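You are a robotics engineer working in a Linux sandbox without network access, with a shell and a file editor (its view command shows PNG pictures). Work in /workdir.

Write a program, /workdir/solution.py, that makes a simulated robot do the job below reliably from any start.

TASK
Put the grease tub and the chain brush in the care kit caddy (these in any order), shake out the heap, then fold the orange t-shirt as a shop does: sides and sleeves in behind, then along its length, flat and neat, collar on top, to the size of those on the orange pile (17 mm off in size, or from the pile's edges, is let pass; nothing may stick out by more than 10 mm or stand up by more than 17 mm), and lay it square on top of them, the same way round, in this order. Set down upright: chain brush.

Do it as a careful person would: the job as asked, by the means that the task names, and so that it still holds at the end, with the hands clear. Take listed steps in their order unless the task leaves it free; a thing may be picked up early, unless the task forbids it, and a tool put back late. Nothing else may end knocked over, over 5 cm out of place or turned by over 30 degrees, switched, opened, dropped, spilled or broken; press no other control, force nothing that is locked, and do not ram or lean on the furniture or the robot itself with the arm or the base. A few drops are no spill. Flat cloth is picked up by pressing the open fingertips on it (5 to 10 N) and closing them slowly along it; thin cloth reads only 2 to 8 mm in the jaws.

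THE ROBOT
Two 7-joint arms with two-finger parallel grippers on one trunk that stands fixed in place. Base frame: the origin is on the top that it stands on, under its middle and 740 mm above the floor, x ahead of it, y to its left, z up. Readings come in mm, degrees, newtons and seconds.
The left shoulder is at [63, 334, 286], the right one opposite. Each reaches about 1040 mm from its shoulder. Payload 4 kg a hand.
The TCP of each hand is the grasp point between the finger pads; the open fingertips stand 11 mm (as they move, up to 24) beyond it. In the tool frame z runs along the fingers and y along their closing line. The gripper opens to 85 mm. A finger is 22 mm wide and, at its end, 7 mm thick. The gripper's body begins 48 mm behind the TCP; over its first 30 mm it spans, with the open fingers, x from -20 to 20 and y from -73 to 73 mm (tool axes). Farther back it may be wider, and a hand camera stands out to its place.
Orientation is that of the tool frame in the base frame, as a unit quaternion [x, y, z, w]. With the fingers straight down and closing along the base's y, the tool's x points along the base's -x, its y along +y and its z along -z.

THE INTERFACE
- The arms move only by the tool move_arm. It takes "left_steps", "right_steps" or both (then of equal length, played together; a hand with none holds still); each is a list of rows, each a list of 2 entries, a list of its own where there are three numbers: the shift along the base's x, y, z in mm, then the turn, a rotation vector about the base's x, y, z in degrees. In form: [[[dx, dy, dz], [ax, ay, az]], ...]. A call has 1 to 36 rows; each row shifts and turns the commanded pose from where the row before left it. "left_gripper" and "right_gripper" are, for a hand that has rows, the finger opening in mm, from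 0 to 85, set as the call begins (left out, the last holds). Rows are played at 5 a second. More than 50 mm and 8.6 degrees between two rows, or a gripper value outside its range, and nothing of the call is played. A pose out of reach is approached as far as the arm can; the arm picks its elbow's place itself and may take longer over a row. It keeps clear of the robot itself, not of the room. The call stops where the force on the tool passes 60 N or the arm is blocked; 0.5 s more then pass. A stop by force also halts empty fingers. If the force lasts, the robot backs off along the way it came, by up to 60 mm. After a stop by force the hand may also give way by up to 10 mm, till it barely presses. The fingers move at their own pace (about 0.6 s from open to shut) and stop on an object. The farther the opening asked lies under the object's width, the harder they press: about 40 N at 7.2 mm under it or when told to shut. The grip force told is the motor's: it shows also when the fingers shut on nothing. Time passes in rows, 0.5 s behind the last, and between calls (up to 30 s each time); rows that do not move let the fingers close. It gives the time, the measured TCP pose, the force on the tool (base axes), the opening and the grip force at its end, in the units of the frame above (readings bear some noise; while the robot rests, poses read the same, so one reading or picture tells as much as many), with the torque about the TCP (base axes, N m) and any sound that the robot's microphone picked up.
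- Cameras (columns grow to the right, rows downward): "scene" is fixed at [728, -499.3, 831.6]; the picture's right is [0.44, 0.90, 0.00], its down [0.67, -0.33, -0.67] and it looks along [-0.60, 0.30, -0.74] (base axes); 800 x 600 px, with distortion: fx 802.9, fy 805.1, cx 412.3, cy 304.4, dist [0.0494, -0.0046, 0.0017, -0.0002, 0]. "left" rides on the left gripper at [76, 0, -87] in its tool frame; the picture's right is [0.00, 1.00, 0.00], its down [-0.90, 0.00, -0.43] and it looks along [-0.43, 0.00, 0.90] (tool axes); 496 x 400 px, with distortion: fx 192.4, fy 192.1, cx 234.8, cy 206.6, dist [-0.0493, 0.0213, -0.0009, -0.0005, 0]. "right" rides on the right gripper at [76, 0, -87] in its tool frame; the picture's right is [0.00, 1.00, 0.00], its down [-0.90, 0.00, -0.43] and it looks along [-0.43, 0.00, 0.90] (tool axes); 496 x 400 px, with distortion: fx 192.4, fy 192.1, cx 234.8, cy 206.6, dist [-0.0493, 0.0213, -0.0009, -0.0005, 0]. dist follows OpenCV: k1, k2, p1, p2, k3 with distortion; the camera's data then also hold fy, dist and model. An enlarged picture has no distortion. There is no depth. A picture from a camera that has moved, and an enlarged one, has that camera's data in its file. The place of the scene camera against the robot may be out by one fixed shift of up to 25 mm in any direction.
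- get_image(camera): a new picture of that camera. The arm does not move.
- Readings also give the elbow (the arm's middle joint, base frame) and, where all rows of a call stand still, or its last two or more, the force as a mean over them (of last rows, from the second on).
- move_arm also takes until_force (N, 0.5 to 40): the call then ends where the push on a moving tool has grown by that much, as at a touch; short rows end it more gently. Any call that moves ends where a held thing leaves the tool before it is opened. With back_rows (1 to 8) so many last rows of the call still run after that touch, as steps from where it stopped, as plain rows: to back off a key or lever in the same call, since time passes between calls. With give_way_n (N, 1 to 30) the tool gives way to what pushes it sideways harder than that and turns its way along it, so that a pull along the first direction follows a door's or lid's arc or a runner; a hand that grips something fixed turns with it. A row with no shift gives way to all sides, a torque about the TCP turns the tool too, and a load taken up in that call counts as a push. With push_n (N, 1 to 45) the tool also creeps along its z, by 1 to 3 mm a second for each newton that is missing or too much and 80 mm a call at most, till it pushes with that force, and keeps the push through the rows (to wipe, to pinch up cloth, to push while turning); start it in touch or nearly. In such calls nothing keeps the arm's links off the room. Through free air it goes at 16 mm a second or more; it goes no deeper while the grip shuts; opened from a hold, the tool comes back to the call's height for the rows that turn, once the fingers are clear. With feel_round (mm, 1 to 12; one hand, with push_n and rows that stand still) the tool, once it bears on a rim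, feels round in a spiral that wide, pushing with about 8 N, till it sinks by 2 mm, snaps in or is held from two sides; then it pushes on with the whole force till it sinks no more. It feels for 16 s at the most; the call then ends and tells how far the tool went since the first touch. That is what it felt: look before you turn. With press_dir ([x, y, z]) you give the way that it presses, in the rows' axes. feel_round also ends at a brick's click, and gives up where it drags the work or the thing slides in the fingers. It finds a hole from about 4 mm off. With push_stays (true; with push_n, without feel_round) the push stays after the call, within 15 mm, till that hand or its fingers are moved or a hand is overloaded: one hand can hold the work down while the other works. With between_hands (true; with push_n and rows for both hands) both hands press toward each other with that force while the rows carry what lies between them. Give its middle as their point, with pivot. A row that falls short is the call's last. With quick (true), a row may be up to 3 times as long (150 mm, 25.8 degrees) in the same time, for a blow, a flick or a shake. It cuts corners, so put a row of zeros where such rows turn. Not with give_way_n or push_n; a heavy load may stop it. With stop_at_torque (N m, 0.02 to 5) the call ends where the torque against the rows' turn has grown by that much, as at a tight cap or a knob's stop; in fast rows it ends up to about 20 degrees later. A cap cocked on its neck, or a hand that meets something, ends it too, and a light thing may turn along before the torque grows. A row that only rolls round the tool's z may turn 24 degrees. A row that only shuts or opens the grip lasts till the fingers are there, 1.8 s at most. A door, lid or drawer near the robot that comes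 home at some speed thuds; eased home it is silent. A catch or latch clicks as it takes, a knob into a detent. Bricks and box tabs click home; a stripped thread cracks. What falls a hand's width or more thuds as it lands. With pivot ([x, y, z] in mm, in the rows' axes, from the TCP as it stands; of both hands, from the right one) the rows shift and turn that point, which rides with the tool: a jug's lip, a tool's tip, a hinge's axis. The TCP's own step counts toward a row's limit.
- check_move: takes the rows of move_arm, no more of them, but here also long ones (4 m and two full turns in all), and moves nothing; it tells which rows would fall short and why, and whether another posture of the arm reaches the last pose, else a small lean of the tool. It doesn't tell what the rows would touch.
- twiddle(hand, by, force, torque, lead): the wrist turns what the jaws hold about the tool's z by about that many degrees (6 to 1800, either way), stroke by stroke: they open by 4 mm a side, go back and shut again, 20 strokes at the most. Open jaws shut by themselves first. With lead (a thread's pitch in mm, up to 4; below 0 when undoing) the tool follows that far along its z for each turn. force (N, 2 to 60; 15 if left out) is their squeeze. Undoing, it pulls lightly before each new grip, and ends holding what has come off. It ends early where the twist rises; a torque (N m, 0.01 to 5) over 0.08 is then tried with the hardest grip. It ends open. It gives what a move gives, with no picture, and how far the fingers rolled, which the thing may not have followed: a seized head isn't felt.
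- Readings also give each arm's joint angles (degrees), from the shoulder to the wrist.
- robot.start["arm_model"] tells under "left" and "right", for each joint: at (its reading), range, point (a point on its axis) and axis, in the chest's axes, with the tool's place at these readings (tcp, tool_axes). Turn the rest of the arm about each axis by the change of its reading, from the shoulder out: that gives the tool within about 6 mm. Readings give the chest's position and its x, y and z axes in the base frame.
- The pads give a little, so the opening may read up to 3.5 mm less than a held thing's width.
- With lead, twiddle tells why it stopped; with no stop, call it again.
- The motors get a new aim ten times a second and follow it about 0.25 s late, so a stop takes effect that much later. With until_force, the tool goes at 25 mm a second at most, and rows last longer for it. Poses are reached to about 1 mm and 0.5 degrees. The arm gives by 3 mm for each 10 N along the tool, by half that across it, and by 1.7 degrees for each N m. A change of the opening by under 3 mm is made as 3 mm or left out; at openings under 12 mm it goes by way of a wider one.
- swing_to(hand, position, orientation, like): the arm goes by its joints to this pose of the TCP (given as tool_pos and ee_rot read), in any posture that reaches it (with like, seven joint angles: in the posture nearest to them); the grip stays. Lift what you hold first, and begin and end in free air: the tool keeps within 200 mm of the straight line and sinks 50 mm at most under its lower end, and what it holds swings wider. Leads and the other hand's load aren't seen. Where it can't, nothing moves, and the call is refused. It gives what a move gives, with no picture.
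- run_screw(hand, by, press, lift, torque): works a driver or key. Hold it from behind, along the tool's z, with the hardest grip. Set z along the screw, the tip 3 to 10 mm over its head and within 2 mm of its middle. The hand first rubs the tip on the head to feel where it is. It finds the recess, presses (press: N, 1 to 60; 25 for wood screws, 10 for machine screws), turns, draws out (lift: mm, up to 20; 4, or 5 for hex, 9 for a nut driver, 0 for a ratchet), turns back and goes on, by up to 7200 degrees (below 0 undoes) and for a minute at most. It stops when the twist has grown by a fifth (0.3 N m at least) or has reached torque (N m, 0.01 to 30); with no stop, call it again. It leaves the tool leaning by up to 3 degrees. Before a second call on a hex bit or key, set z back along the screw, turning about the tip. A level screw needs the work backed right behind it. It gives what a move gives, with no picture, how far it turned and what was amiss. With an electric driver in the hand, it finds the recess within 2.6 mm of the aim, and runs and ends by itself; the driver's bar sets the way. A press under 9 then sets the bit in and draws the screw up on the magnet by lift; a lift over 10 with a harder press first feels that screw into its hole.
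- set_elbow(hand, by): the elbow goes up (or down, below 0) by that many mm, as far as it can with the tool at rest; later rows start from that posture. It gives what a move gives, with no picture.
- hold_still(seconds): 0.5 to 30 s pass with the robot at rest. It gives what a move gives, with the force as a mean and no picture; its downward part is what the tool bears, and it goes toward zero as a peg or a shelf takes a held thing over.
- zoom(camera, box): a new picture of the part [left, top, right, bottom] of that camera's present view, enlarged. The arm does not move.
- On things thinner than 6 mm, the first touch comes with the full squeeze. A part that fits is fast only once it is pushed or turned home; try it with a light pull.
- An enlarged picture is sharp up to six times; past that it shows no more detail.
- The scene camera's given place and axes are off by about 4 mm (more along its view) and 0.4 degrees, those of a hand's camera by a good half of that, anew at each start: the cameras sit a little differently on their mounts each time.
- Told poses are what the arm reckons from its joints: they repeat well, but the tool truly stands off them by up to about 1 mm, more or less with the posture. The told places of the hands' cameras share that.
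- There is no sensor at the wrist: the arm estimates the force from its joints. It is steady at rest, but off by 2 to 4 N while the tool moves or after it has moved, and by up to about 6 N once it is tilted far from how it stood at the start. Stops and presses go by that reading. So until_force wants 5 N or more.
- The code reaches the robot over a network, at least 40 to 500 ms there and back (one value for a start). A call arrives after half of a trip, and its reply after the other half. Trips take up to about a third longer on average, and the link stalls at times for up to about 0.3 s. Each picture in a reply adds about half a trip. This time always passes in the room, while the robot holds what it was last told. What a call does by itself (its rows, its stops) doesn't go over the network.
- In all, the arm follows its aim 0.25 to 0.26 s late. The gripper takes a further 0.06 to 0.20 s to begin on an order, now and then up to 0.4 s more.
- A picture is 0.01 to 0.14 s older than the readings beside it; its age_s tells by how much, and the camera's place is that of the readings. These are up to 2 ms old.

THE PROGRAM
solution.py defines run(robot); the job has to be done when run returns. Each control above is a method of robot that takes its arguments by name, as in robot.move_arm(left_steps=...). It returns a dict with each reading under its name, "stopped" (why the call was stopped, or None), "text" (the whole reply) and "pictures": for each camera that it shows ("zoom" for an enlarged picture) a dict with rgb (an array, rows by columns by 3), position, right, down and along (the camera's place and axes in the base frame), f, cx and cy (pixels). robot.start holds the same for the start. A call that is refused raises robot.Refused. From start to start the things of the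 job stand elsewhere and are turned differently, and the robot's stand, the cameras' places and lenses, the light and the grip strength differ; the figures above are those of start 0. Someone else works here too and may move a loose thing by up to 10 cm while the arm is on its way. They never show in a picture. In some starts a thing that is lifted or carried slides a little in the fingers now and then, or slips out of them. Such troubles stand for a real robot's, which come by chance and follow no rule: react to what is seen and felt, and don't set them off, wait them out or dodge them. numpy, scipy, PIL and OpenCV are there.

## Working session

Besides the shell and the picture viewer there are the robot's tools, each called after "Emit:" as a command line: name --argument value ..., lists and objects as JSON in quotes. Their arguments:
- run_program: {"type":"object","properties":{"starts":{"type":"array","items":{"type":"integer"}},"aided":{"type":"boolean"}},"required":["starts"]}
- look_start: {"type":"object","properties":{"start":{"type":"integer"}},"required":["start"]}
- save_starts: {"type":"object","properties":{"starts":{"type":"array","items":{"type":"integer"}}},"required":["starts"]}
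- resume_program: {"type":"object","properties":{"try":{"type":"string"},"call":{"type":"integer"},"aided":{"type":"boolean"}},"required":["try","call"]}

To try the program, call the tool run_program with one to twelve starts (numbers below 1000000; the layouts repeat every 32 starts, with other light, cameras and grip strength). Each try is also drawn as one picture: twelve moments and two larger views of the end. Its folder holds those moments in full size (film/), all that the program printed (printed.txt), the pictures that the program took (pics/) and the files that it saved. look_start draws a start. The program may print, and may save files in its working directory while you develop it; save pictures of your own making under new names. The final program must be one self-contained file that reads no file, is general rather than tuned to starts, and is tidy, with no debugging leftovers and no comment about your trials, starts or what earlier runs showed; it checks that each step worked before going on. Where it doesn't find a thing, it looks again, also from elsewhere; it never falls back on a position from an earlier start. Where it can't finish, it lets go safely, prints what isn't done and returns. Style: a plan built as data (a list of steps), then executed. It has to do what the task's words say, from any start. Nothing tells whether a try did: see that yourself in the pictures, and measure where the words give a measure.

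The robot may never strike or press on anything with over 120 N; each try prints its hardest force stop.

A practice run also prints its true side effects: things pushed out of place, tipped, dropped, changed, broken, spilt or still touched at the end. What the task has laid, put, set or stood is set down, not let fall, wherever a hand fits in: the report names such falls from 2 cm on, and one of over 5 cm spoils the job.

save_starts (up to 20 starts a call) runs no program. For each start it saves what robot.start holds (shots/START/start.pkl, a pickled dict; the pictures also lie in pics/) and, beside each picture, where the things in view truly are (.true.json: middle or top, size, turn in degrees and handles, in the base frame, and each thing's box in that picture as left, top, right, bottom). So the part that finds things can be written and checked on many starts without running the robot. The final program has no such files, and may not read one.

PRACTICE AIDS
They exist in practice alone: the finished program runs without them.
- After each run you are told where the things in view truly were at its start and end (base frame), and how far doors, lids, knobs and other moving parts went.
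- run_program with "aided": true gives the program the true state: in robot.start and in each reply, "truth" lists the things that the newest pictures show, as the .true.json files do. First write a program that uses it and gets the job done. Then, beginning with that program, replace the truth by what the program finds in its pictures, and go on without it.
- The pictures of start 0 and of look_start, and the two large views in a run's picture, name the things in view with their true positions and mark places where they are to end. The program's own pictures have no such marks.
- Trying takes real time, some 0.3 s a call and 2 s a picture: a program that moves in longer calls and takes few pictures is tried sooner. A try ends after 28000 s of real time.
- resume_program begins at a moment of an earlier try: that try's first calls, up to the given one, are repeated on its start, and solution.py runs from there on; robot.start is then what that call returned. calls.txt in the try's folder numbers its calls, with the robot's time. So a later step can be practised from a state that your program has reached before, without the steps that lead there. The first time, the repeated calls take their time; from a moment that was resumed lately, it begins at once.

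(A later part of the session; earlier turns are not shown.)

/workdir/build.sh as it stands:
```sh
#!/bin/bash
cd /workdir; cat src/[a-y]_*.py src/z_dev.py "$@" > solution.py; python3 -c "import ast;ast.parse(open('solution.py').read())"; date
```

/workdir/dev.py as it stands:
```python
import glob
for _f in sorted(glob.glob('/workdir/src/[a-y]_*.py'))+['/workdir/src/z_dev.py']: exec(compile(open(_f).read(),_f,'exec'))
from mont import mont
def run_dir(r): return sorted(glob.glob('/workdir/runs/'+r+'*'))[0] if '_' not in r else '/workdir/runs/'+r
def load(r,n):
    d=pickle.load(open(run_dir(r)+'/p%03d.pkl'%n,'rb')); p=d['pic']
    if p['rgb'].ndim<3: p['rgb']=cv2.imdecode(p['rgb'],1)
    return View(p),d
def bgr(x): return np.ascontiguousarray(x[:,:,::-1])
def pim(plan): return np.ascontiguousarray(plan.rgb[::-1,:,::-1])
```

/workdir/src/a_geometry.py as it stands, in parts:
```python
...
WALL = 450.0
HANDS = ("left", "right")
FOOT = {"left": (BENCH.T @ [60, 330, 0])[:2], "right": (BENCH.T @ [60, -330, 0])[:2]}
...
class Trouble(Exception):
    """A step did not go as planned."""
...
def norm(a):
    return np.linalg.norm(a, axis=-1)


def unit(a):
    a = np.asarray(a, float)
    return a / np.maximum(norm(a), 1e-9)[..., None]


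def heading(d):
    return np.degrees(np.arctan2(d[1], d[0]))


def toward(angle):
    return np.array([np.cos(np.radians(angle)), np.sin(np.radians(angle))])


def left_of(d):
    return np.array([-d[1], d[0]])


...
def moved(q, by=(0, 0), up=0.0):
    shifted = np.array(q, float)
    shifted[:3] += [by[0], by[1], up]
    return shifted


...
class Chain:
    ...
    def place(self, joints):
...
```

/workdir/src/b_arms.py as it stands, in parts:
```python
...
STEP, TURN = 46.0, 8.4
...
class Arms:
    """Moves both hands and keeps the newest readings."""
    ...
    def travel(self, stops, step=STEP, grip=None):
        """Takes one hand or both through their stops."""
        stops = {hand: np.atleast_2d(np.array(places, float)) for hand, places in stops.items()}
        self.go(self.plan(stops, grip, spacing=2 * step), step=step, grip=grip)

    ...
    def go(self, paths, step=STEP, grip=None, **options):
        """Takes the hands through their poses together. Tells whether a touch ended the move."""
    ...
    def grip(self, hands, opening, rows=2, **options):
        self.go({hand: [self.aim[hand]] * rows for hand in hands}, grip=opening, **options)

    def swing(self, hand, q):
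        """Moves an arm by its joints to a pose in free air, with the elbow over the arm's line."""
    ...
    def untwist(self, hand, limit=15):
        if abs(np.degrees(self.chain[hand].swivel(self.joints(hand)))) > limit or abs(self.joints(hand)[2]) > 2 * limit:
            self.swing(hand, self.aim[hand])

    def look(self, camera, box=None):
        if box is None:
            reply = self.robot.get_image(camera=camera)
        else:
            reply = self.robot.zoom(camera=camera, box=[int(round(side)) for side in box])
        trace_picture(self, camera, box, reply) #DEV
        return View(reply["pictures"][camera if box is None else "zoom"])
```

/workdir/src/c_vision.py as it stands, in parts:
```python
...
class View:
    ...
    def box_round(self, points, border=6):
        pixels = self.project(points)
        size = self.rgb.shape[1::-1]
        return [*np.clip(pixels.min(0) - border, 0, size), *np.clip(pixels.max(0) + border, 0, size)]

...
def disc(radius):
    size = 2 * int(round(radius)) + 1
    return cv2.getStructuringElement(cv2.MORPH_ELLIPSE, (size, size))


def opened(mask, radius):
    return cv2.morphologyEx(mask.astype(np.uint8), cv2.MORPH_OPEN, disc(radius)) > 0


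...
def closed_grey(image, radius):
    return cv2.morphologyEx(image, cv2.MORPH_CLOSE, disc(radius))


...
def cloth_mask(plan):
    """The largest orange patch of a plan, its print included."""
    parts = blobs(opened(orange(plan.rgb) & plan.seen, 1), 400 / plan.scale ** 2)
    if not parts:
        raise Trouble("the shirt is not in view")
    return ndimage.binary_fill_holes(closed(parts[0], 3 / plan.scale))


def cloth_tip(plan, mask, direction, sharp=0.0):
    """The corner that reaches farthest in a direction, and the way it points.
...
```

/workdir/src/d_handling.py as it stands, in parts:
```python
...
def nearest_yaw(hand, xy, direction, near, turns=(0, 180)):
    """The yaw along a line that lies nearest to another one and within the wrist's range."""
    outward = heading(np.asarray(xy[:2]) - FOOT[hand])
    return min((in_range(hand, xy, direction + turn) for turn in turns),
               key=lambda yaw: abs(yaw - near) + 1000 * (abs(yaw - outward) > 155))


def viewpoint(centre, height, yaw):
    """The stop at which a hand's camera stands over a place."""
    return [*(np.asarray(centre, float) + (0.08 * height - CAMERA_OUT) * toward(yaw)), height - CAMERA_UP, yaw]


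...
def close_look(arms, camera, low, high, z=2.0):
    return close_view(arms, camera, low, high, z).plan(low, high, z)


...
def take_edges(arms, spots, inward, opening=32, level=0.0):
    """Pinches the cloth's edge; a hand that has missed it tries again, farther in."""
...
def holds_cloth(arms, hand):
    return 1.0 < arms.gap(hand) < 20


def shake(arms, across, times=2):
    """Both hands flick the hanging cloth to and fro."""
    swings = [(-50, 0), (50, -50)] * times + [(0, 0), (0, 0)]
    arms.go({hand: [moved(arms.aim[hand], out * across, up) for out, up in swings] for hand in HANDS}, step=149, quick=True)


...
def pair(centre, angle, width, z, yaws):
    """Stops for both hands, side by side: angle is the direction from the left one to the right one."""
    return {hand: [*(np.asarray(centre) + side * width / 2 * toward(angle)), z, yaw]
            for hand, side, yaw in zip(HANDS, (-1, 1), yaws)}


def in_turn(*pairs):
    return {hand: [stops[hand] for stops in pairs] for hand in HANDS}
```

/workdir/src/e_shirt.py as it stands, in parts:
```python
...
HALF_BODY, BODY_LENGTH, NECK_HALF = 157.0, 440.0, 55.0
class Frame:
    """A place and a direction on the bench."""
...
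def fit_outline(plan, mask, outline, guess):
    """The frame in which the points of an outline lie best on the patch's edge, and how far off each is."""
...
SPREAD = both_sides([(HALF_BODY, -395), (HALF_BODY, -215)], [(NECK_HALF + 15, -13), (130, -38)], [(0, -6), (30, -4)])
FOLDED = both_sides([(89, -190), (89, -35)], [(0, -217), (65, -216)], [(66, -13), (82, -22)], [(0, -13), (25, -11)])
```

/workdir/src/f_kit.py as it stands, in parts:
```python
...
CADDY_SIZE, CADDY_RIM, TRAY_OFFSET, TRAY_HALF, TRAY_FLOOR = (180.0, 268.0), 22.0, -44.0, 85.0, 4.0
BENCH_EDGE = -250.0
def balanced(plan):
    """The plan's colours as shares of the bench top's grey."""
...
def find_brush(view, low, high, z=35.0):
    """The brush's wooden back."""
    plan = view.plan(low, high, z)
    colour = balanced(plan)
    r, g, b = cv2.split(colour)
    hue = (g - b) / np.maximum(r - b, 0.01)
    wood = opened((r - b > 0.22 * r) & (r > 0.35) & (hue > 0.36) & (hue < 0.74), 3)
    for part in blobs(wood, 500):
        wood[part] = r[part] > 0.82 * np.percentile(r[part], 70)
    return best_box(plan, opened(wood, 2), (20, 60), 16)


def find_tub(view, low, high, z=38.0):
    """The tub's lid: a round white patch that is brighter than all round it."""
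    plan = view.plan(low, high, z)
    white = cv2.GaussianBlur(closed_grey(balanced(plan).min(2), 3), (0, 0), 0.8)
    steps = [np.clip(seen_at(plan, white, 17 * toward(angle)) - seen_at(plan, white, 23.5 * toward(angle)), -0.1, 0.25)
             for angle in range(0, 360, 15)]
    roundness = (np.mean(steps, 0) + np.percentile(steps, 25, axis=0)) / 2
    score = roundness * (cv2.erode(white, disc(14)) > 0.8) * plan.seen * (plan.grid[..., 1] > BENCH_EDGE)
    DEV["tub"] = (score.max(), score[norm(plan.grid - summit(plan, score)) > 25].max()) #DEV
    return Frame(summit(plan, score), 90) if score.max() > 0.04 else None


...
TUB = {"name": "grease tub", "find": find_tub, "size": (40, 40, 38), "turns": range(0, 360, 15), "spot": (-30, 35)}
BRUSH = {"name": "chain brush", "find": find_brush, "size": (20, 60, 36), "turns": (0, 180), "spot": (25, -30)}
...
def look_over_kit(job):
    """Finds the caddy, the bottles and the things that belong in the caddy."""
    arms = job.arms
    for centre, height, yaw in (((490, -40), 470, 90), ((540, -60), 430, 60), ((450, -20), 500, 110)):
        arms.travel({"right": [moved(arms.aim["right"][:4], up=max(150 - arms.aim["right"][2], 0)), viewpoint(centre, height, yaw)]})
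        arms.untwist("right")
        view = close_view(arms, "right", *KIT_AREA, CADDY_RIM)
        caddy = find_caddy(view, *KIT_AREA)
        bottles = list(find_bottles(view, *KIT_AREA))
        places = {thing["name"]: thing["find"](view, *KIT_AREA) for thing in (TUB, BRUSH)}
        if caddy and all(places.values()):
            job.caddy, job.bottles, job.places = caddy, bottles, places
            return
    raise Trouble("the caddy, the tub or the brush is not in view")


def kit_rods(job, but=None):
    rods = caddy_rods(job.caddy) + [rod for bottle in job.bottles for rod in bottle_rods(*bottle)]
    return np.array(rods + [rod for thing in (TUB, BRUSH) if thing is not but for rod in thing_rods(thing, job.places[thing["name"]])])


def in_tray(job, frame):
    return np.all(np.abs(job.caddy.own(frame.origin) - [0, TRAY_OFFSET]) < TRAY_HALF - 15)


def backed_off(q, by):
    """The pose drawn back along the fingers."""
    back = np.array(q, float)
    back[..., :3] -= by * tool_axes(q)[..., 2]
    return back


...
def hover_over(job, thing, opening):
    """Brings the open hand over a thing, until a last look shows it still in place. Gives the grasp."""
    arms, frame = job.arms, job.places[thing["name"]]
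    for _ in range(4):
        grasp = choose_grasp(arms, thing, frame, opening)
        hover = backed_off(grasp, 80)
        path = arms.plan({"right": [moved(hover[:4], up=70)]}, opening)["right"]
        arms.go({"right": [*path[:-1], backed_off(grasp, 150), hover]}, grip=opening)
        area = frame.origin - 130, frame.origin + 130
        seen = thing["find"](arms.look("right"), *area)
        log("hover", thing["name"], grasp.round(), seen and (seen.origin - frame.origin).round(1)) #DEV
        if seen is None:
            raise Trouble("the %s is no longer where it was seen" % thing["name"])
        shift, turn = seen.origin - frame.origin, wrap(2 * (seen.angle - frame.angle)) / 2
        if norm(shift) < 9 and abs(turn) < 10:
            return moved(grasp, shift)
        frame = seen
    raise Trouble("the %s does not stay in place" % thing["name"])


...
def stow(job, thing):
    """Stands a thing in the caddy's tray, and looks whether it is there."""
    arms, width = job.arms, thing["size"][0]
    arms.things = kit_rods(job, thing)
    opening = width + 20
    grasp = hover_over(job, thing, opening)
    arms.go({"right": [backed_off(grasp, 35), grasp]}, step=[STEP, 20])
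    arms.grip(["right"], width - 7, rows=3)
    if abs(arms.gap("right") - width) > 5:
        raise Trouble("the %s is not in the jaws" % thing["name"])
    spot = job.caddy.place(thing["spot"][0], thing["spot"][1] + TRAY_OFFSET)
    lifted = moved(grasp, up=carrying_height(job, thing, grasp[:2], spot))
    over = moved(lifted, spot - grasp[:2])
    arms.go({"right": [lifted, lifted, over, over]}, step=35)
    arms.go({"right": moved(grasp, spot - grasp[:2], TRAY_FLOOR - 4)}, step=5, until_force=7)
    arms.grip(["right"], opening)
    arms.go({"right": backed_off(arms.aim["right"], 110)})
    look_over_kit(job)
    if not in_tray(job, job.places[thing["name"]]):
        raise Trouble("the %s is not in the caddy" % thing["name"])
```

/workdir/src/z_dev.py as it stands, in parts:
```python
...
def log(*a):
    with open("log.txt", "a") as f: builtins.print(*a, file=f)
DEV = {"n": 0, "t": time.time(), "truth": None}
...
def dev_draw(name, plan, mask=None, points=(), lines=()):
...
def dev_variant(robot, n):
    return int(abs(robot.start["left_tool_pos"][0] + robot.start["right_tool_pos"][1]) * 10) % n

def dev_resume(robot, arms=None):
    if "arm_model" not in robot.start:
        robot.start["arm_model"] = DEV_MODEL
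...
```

```bash
cd /workdir && python3 - <<'E'
s=open('src/f_kit.py').read()
s=s.replace('''    white = cv2.GaussianBlur(closed_grey(balanced(plan).min(2), 3), (0, 0), 0.8)
''','''    colour = balanced(plan)
    white = cv2.GaussianBlur(closed_grey(colour.min(2), 3), (0, 0), 0.8)
''')
s=s.replace('''    score = roundness * (cv2.erode(white, disc(14)) > 0.8) * plan.seen * (plan.grid[..., 1] > BENCH_EDGE)
''','''    lettered = cv2.blur(np.clip(colour[..., 0] - colour[..., 1:].max(2), 0, 0.15), (21, 21)) > 0.004
    score = roundness * (1 + lettered) * (cv2.erode(white, disc(14)) > 0.8) * plan.seen * (plan.grid[..., 1] > BENCH_EDGE)
''').replace('if score.max() > 0.04 else None','if score.max() > 0.15 else None')
s=s.replace('''        path = arms.plan({"right": [moved(hover[:4], up=70)]}, opening)["right"]
        arms.go({"right": [*path[:-1], backed_off(grasp, 150), hover]}, grip=opening)
''','''        above = backed_off(grasp, 170)
        path = arms.plan({"right": [[*above[:2], max(above[2], arms.aim["right"][2] - 100), above[3]], above[:4]]}, opening)["right"]
        arms.go({"right": [*path[:-1], above]}, grip=opening)
        arms.untwist("right")
        arms.go({"right": hover})
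''')
s=s.replace('''    arms.go({"right": [backed_off(grasp, 35), grasp]}, step=[STEP, 20])
''','''    if arms.go({"right": [backed_off(grasp, 45), grasp]}, step=5, until_force=7):
        raise Trouble("the fingers met something on their way to the %s" % thing["name"])
''')
s=s.replace('''    arms, width = job.arms, thing["size"][0]
    arms.things''','''    arms, width = job.arms, thing["size"][0]
    if in_tray(job, job.places[thing["name"]]):
        return
    arms.things''')
s=s.replace('''    arms = job.arms
    for centre, height, yaw in (((490''','''    arms = job.arms
    for centre, height, yaw in (((490''')
open('src/f_kit.py','w').write(s)
E
cat > src/g_spread.py <<'E'


# ---------------------------------------------------------------------------------------------
# From the heap to the flat shirt
# ---------------------------------------------------------------------------------------------
CLOTH_AREA = ((-90.0, -130.0), (520.0, WALL))
LAY_ANGLE, HEM_SPAN = -17.0, 292.0


def make_room(job):
    """Takes the left hand out of the right one's way."""
    job.arms.travel({"left": [[200, 300, 356, -90], [-50, 180, 306, -60]]}, grip=40)
    job.arms.untwist("left")


def free_length(job):
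    """How far along the wall the bench is clear of the care kit."""
    return min([centre[0] for centre, height in job.bottles if height > 50] + [job.caddy.origin[0] - CADDY_SIZE[0] / 2 - 20])


def find_heap(job):
    """A close look at the heap, from above."""
    arms = job.arms
    arms.things = kit_rods(job)
    arms.travel({"right": [330, 100, 376, 90]}, grip=40)
    arms.untwist("right")
    plan = arms.look("right").plan(*CLOTH_AREA, 20, 2)
    centre = plan.grid[cloth_mask(plan)].mean(0)
    arms.travel({"right": viewpoint(centre + [-20, 30], 360, 100)})
    plan = close_look(arms, "right", centre - 180, centre + 180)
    return plan, cloth_mask(plan)


def open_heap(job):
    """Lifts the heap by a sleeve and by a fold, and draws it out so that the other sleeve lies free."""
    arms = job.arms
    plan, mask = find_heap(job)
    centre = plan.grid[mask].mean(0)
    tip, tip_out = cloth_tip(plan, mask, toward(113), 3)
    fold, fold_out = cloth_tip(plan, mask, toward(heading(tip - centre) + 80))
    dev_draw("heap", plan, mask, [tip, fold]) #DEV
    tip, fold = tip - 11 * tip_out, fold - 15 * fold_out
    left_yaw = nearest_yaw("left", fold, heading(fold_out), 0)
    right_yaw = nearest_yaw("right", tip, heading(tip_out), 90)
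    arms.travel({"right": [centre[0] + 130, 250, 250, 100], "left": [*fold, 150, left_yaw]})
    take_edges(arms, {"left": (*fold, left_yaw)}, {"left": -fold_out}, 40)
    aside = fold + 10 * fold_out
    arms.travel({"left": [*aside, 12, left_yaw], "right": [*tip, 100, right_yaw]})
    take_edges(arms, {"right": (*tip, right_yaw)}, {"right": -tip_out}, 34)
    arms.travel({"left": [[*aside, 76, left_yaw], [max(centre[0] - 150, 20), 250, 236, 0], [60, 260, 476, 0], [60, 120, 476, 0]],
                 "right": [[*(tip + [10, -10]), 86, right_yaw], [centre[0] + 110, 290, 236, 45], [390, 260, 476, 0], [390, 120, 476, 0]]})
    arms.travel({"left": [[60, 150, 416, 0], [60, 380, 176, 0], [70, 385, 21, 0]],
                 "right": [[390, 150, 416, 0], [390, 380, 176, 0], [380, 380, 116, 0]]}, step=40)
    check_hold(arms, HANDS)
    arms.grip(["left"], 40)


def shake_by_sleeves(job):
    """Takes the other sleeve as well, shakes the shirt and lays it down with its hem to the wall."""
    arms = job.arms
    arms.travel({"left": [moved(arms.aim["left"][:4], (-5, -10), 105), viewpoint((140, 150), 330, -60)]})
    plan = close_look(arms, "left", (0, 20), (330, 330))
    mask = cloth_mask(plan)
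    tip, out = cloth_tip(plan, mask, (-0.2, -1), 1)
    dev_draw("apex", plan, mask, [tip, tip - 15 * out]) #DEV
    spot = tip - 14 * out
    yaw = nearest_yaw("left", spot, heading(out), 60)
    arms.travel({"left": [*spot, 150, yaw]})
    take_edges(arms, {"left": (*spot, yaw)}, {"left": -out}, 40)
    arms.travel({"left": [[*spot, 146, yaw], [-30, 290, 406, 0]], "right": [[400, 350, 226, 0], [440, 290, 406, 0]]})
    shake(arms, toward(90))
    way = [(355, 376), (350, 345), (290, 300), (180, 186)]
    arms.travel({"left": [[-30, v, z, 0] for v, z in way] + [[-10, 195, 15, 0]],
                 "right": [[440, v, z, 0] for v, z in way] + [[min(free_length(job), 410), 205, 15, 0]]}, step=40)
    check_hold(arms, HANDS)
    arms.grip(HANDS, 40)


def shake_by_hem(job):
    """Takes the hem's corners and shakes the shirt out."""
    arms = job.arms
    arms.travel({"left": [moved(arms.aim["left"][:4], up=120), viewpoint((200, 320), 380, -90)],
                 "right": [moved(arms.aim["right"][:4], up=140), [440, 150, 200, 100]]})
    plan = close_look(arms, "left", (-30, 200), (450, WALL))
    mask = cloth_mask(plan)
    corners = {hand: cloth_tip(plan, mask, (0.6 * side, 1), 1)[0] for hand, side in zip(HANDS, (-1, 1))}
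    dev_draw("hem", plan, mask, list(corners.values())) #DEV
    log("hem span", norm(corners["right"] - corners["left"])) #DEV
    along = unit(corners["right"] - corners["left"])
    spots = {hand: (*(corners[hand] + side * 12 * along - left_of(along)), heading(along) + turn)
             for hand, side, turn in (("left", 1, 0), ("right", -1, 180))}
    arms.travel({hand: [u, v, 130, yaw] for hand, (u, v, yaw) in spots.items()})
    arms.untwist("right")
    take_edges(arms, spots, {hand: -left_of(along) for hand in HANDS})
    middle, yaws = min(190, free_length(job) - 215), (0, 180)
    arms.travel(in_turn(pair((middle, 340), 0, HEM_SPAN - 7, 150, yaws), pair((middle, 300), 0, HEM_SPAN, 480, yaws)))
    shake(arms, toward(90))
    check_hold(arms, HANDS)


def lay_face_down(job):
    """Lays the hanging shirt along the bench, collar first."""
    arms = job.arms
    line = Frame((np.interp(free_length(job), [353, 403, 503], [-42, -15, 60]), 243), LAY_ANGLE)

    def hands(centre, z, turn=LAY_ANGLE - 90):
        return pair(centre, turn, HEM_SPAN, z, (turn, turn + 180))

    arms.travel(in_turn(hands((200, 230), 480, -20), hands((200, 230), 480, -40), hands((200, 220), 480, -60),
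                        hands((215, 210), 480, -80), hands((250, 190), 480, -95), hands(line.place(0, 350), 470)))
    arms.travel(in_turn(hands(line.place(0, 410), 450), hands(line.place(0, 410), 425)), step=15)
    arms.travel(in_turn(*[hands(line.place(x, y), z) for x, y, z in ((0, 300, 360), (15, 140, 225), (10, 30, 80), (0, -12, 6))]), step=45)
    check_hold(arms, HANDS)
    arms.grip(HANDS, 40)
    job.shirt = Frame(line.place(0, BODY_LENGTH - 25), LAY_ANGLE)
    plan, mask = survey(job)
    job.shirt, misfit = fit_outline(plan, mask, SPREAD, job.shirt)
    log("frame", job.shirt.origin.round(), round(job.shirt.angle, 1), "misfit", np.percentile(np.abs(misfit), [50, 80, 95]).round(1)) #DEV


def survey(job, y=-220, height=520, z=6.0):
    """Takes both hands away from the shirt and looks at it from above."""
    arms = job.arms
    arms.travel({"left": [moved(arms.aim["left"][:4], up=100), viewpoint(job.shirt.place(0, y) - [0, 25], height, -90)],
                 "right": [moved(arms.aim["right"][:4], up=130), [450, -40, 260, 20]]})
    for hand in HANDS:
        arms.untwist(hand, 25)
    plan = close_look(arms, "left", np.add(CLOTH_AREA[0], [-60, 0]), CLOTH_AREA[1], z)
    job.sight = plan, cloth_mask(plan)
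    return job.sight
E
cat > src/h_fold.py <<'E'


# ---------------------------------------------------------------------------------------------
# Folding
# ---------------------------------------------------------------------------------------------
ARCH = np.array([[0.12, 0.45], [0.3, 0.85], [0.5, 1.0], [0.7, 0.8], [0.88, 0.3], [1.0, 0.0]])
SIDE_FOLD, LENGTH_FOLD = 97.0, -235.0


def cloth_points(job):
    """The places that the shirt covers, in its own frame."""
    plan, mask = job.sight
    return job.shirt.own(plan.grid[opened(mask, 3)])


def turn_over(arms, targets, heights):
    """Carries the pinched cloth over in an arch, to a stop for each hand."""
    stops = {}
    for hand, target in targets.items():
        start = arms.aim[hand][:4]
        stops[hand] = [moved(start + (target - start) * share, up=heights[hand] * rise) for share, rise in ARCH]
    arms.travel(stops, step=30)
    check_hold(arms, targets)


def fold_side(job, side):
    """Folds one side with its sleeve in over the back."""
    arms, shirt = job.arms, job.shirt
    own = cloth_points(job) * [side, 1]
    hem = np.percentile(own[(own[:, 0] > 120) & (own[:, 0] < 145), 1], 0.3)
    edge = own[abs(own[:, 1] - hem - 22) < 10, 0].max()
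    upper = own[own[:, 1] > -175]
    reach = upper @ [1, 0.15]
    cuff = upper[reach > reach.max() - 3].mean(0)
    grips = {"left": (edge - 6, hem + 18), "right": (cuff[0] - 7, cuff[1] - 4)}
    log("grips", side, np.round(list(grips.values())).tolist()) #DEV
    spots = {hand: (*shirt.place(side * x, y), shirt.angle) for hand, (x, y) in grips.items()}
    arms.travel({hand: [u, v, 130, yaw] for hand, (u, v, yaw) in spots.items()})
    take_edges(arms, spots, {hand: -side * shirt.across for hand in HANDS})
    grips["left"] = (HALF_BODY + 1, hem + 18)
    if cuff[0] > 205:
        grips["right"] = (233, -112)
    turn_over(arms, {hand: np.array([*shirt.place(side * (2 * SIDE_FOLD - x), y), level, shirt.angle])
                     for (hand, (x, y)), level in zip(grips.items(), (9, 12))},
              {"left": 45, "right": 0.7 * (grips["right"][0] - SIDE_FOLD)})
    arms.grip(HANDS, 30)
    survey(job)


def fold_length(job):
    """Folds the hem up to the shoulders."""
    arms, shirt = job.arms, job.shirt
    own = cloth_points(job)
    sides = np.percentile(own[own[:, 1] < -380, 0], [99.5, 0.5])
    grips = {hand: (x, own[abs(own[:, 0] - x) < 10, 1].min() + 4) for hand, x in zip(HANDS, sides + [-24, 24])}
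    log("grips", np.round(list(grips.values())).tolist(), sides.round()) #DEV
    yaws = {"left": shirt.angle + 90, "right": shirt.angle + 270}
    spots = {hand: (*shirt.place(x, y), yaws[hand]) for hand, (x, y) in grips.items()}
    arms.travel({"left": [[60, 330, 250, -20], [*spots["left"][:2], 100, yaws["left"]]],
                 "right": [[250, 80, 250, 130], [*spots["right"][:2], 100, yaws["right"]]]})
    take_edges(arms, spots, {hand: shirt.along for hand in HANDS}, 36)
    middle = np.percentile(own[abs(own[:, 1] + 100) < 50, 0], [0.5, 99.5]).mean()
    turn_over(arms, {hand: np.array([*shirt.place(x - sides.mean() + middle, 2 * LENGTH_FOLD - y), 18, yaws[hand]])
                     for hand, (x, y) in grips.items()}, {hand: 140 for hand in HANDS})
    arms.grip(HANDS, 30)
    arms.travel({"left": [moved(arms.aim["left"][:4], up=90), [*shirt.place(100, -200), 250, 0]],
                 "right": [moved(arms.aim["right"][:4], up=130), [380, 0, 260, 120]]})
    survey(job, -120, 400, 15)
E
cat > src/i_pile.py <<'E'


# ---------------------------------------------------------------------------------------------
# Onto the pile
# ---------------------------------------------------------------------------------------------
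PILE_AREA = ((-560.0, BENCH_EDGE), (-60.0, 220.0))
PILE_TOP = 62.0


def pass_post(arms, direction, yaw):
    """Swings the left arm between its own foot and the post, to the given side of them."""
    arms.swing("left", np.array([*(FOOT["left"] + 235 * toward(direction)), 385, direction + yaw, 0, 0]))


def go_round(arms, first, last, yaw):
    arms.travel({"left": [*(FOOT["left"] + 235 * toward(first)), 385, first + yaw]})
    pass_post(arms, last, yaw)


def find_pile(job):
    arms = job.arms
    go_round(arms, -20, -100, -20)
    arms.travel({"left": viewpoint((-270, -30), 480, -120)})
    plan = arms.look("left").plan(*PILE_AREA, PILE_TOP - 10, 2)
    centre = plan.grid[cloth_mask(plan)].mean(0)
    arms.travel({"left": viewpoint(centre, 420, -120)})
    plan = close_look(arms, "left", centre - 190, centre + 190, PILE_TOP - 10)
    mask = cloth_mask(plan)
    centre = plan.grid[mask].mean(0)
    fits = [fit_outline(plan, mask, FOLDED, Frame(centre + 113 * toward(angle), angle)) for angle in (60, 90, 120)]
    job.pile, misfit = min(fits, key=lambda fit: np.abs(fit[1]).mean())
    log("pile", job.pile.origin.round(), round(job.pile.angle, 1), np.abs(misfit).mean().round(1)) #DEV
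    go_round(arms, -100, -20, -20)


def lay_on_pile(job):
    arms, shirt, pile = job.arms, job.shirt, job.pile
    own = cloth_points(job)
    middle = own[:, 0].mean()
    edge = np.percentile(own[abs(own[:, 0] - middle) < 15, 1], 0.3)
    log("package", middle.round(), edge.round(), np.percentile(own[:, 0], [0.5, 99.5]).round(), np.percentile(own[:, 1], 99.9).round()) #DEV
    spot, yaw = shirt.place(middle, edge + 15), shirt.angle - 90
    arms.travel({"left": [*spot, 120, yaw], "right": [470, 60, 200, -20]})
    take_edges(arms, {"left": (*spot, yaw)}, {"left": shirt.along}, 50, 1)
    arms.travel({"left": [[*shirt.place(middle, edge + y), z, yaw] for y, z in ((35, 70), (95, 170), (125, 250), (95, 310))]}, step=30)
    go_round(arms, -20, -90, -95)
    yaw = pile.angle - 270
    variant = dev_variant(arms.robot, 3); log("variant", variant) #DEV
    over = (5, 35, 35)[variant]
    arms.travel({"left": [*pile.place(0, over), 320, yaw]}, step=25)
    arms.grip(["left"], 0, rows=4)
    way = ([(5, 275), (-5, 258), (-50, 225), (-105, 180), (-150, 130), (-182, 90), (-192, 72)],
           [(35, 270), (30, 235), (-20, 190), (-80, 130), (-130, 95), (-175, 82), (-198, 72)],
           [(35, 270), (25, 245), (-40, 215), (-100, 165), (-150, 120), (-190, 90), (-200, 72)])[variant]
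    arms.travel({"left": [[*pile.place(0, y), z, yaw] for y, z in way]}, step=18)
    check_hold(arms, ["left"])
    arms.grip(["left"], 50)
    arms.travel({"left": moved(arms.aim["left"][:4], up=80)})


def stereo(arms, centre, z, yaw, hand="left"):
    views = []
    for side in (0, -1, 1):
        arms.travel({hand: viewpoint(centre + side * 70 * left_of(toward(yaw)), z + 330, yaw)})
        if not side:
            arms.untwist(hand)
        corners = [[*(centre + [a, b]), z] for a in (-150, 150) for b in (-150, 150)]
        views.append(arms.look(hand, arms.look(hand).box_round(corners)))
    return views


def look_at_pile(job):
    stereo(job.arms, job.pile.place(0, -115), 80, -120)
E
cat > src/y_plan.py <<'E'


# ---------------------------------------------------------------------------------------------
# The plan
# ---------------------------------------------------------------------------------------------
PLAN = [
    ("make room", make_room, ()),
    ("find the care kit", look_over_kit, ()),
    ("put the grease tub in the caddy", stow, (TUB,)),
    ("put the chain brush in the caddy", stow, (BRUSH,)),
    ("open the heap", open_heap, ()),
    ("shake the shirt by its sleeves", shake_by_sleeves, ()),
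    ("shake the shirt by its hem", shake_by_hem, ()),
    ("lay the shirt face down", lay_face_down, ()),
    ("fold the first side in", fold_side, (-1,)),
    ("fold the second side in", fold_side, (1,)),
    ("fold the shirt along its length", fold_length, ()),
    ("find the pile", find_pile, ()),
    ("lay the shirt on the pile", lay_on_pile, ()),
    ("look at the pile", look_at_pile, ()),
]


class Job:
    """What is known about the bench."""

    def __init__(self, robot):
        self.arms = Arms(robot)
        self.caddy, self.bottles, self.places = None, [], {}
        self.shirt, self.sight, self.pile = None, None, None


def run(robot):
    job = Job(robot)
    for name, action, arguments in PLAN:
        for attempt in range(3):
            log("==", name, "call", DEV.get("calls", 0), "pic", DEV["n"]) #DEV
            dev_save(job, name) #DEV
            try:
                action(job, *arguments)
                break
            except Trouble as trouble:
                print("TROUBLE", name, trouble)
                log("TROUBLE", trouble) #DEV
                if action is not stow:
                    return
                job.arms.grip(["right"], arguments[0]["size"][0] + 20)
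                job.arms.go({"right": backed_off(job.arms.aim["right"], 80)})
                look_over_kit(job)
E
python3 - <<'E'
s=open('/workdir/src/d_handling.py').read()
s=s.replace('''def shake(arms''','''def check_hold(arms, hands):
    if not all(holds_cloth(arms, hand) for hand in hands):
        raise Trouble("the cloth has slipped from the fingers")


def shake(arms''')
open('/workdir/src/d_handling.py','w').write(s)
s=open('/workdir/src/z_dev.py').read()
s=s.replace('''def dev_resume(''','''def dev_save(job, name):
    fr = lambda f: None if f is None else (f.origin.round(1).tolist(), round(float(f.angle), 2))
    state = {"name": name, "call": DEV.get("calls", 0), "caddy": fr(job.caddy), "bottles": [(c.round().tolist(), h) for c, h in job.bottles],
             "places": {k: fr(f) for k, f in job.places.items()}, "shirt": fr(job.shirt), "pile": fr(job.pile),
             "aim": {h: q.round(2).tolist() for h, q in job.arms.aim.items()}}
    with open("states.txt", "a") as f: builtins.print(repr(state), file=f)
def dev_resume(''')
open('/workdir/src/z_dev.py','w').write(s)
E
python3 t6.py 028 029 | tail -5; ./build.sh
```

```text
care kit caddy True 57 [-0.1  6.3] [2.5 2.2] t 0.27 (np.float32(0.4), np.float32(0.5))
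grease tub True 57 [-0.2  0.3] [2.4 1.6] t 0.21 (array([0.25, 0.09]), array([0.5 , 0.17]))
grease tub False 14 [0.2 0.1] [1.5 1.5] t 0.06 (array([0.25, 0.11]), array([0.5 , 0.46]))
chain brush True 57 [-0.2  0.2] [2.2 1.9] t 0.05 
chain brush False 12 [ 0.5 -1.3] [1.8 1.5] t 0.01 
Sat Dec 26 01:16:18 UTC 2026
```

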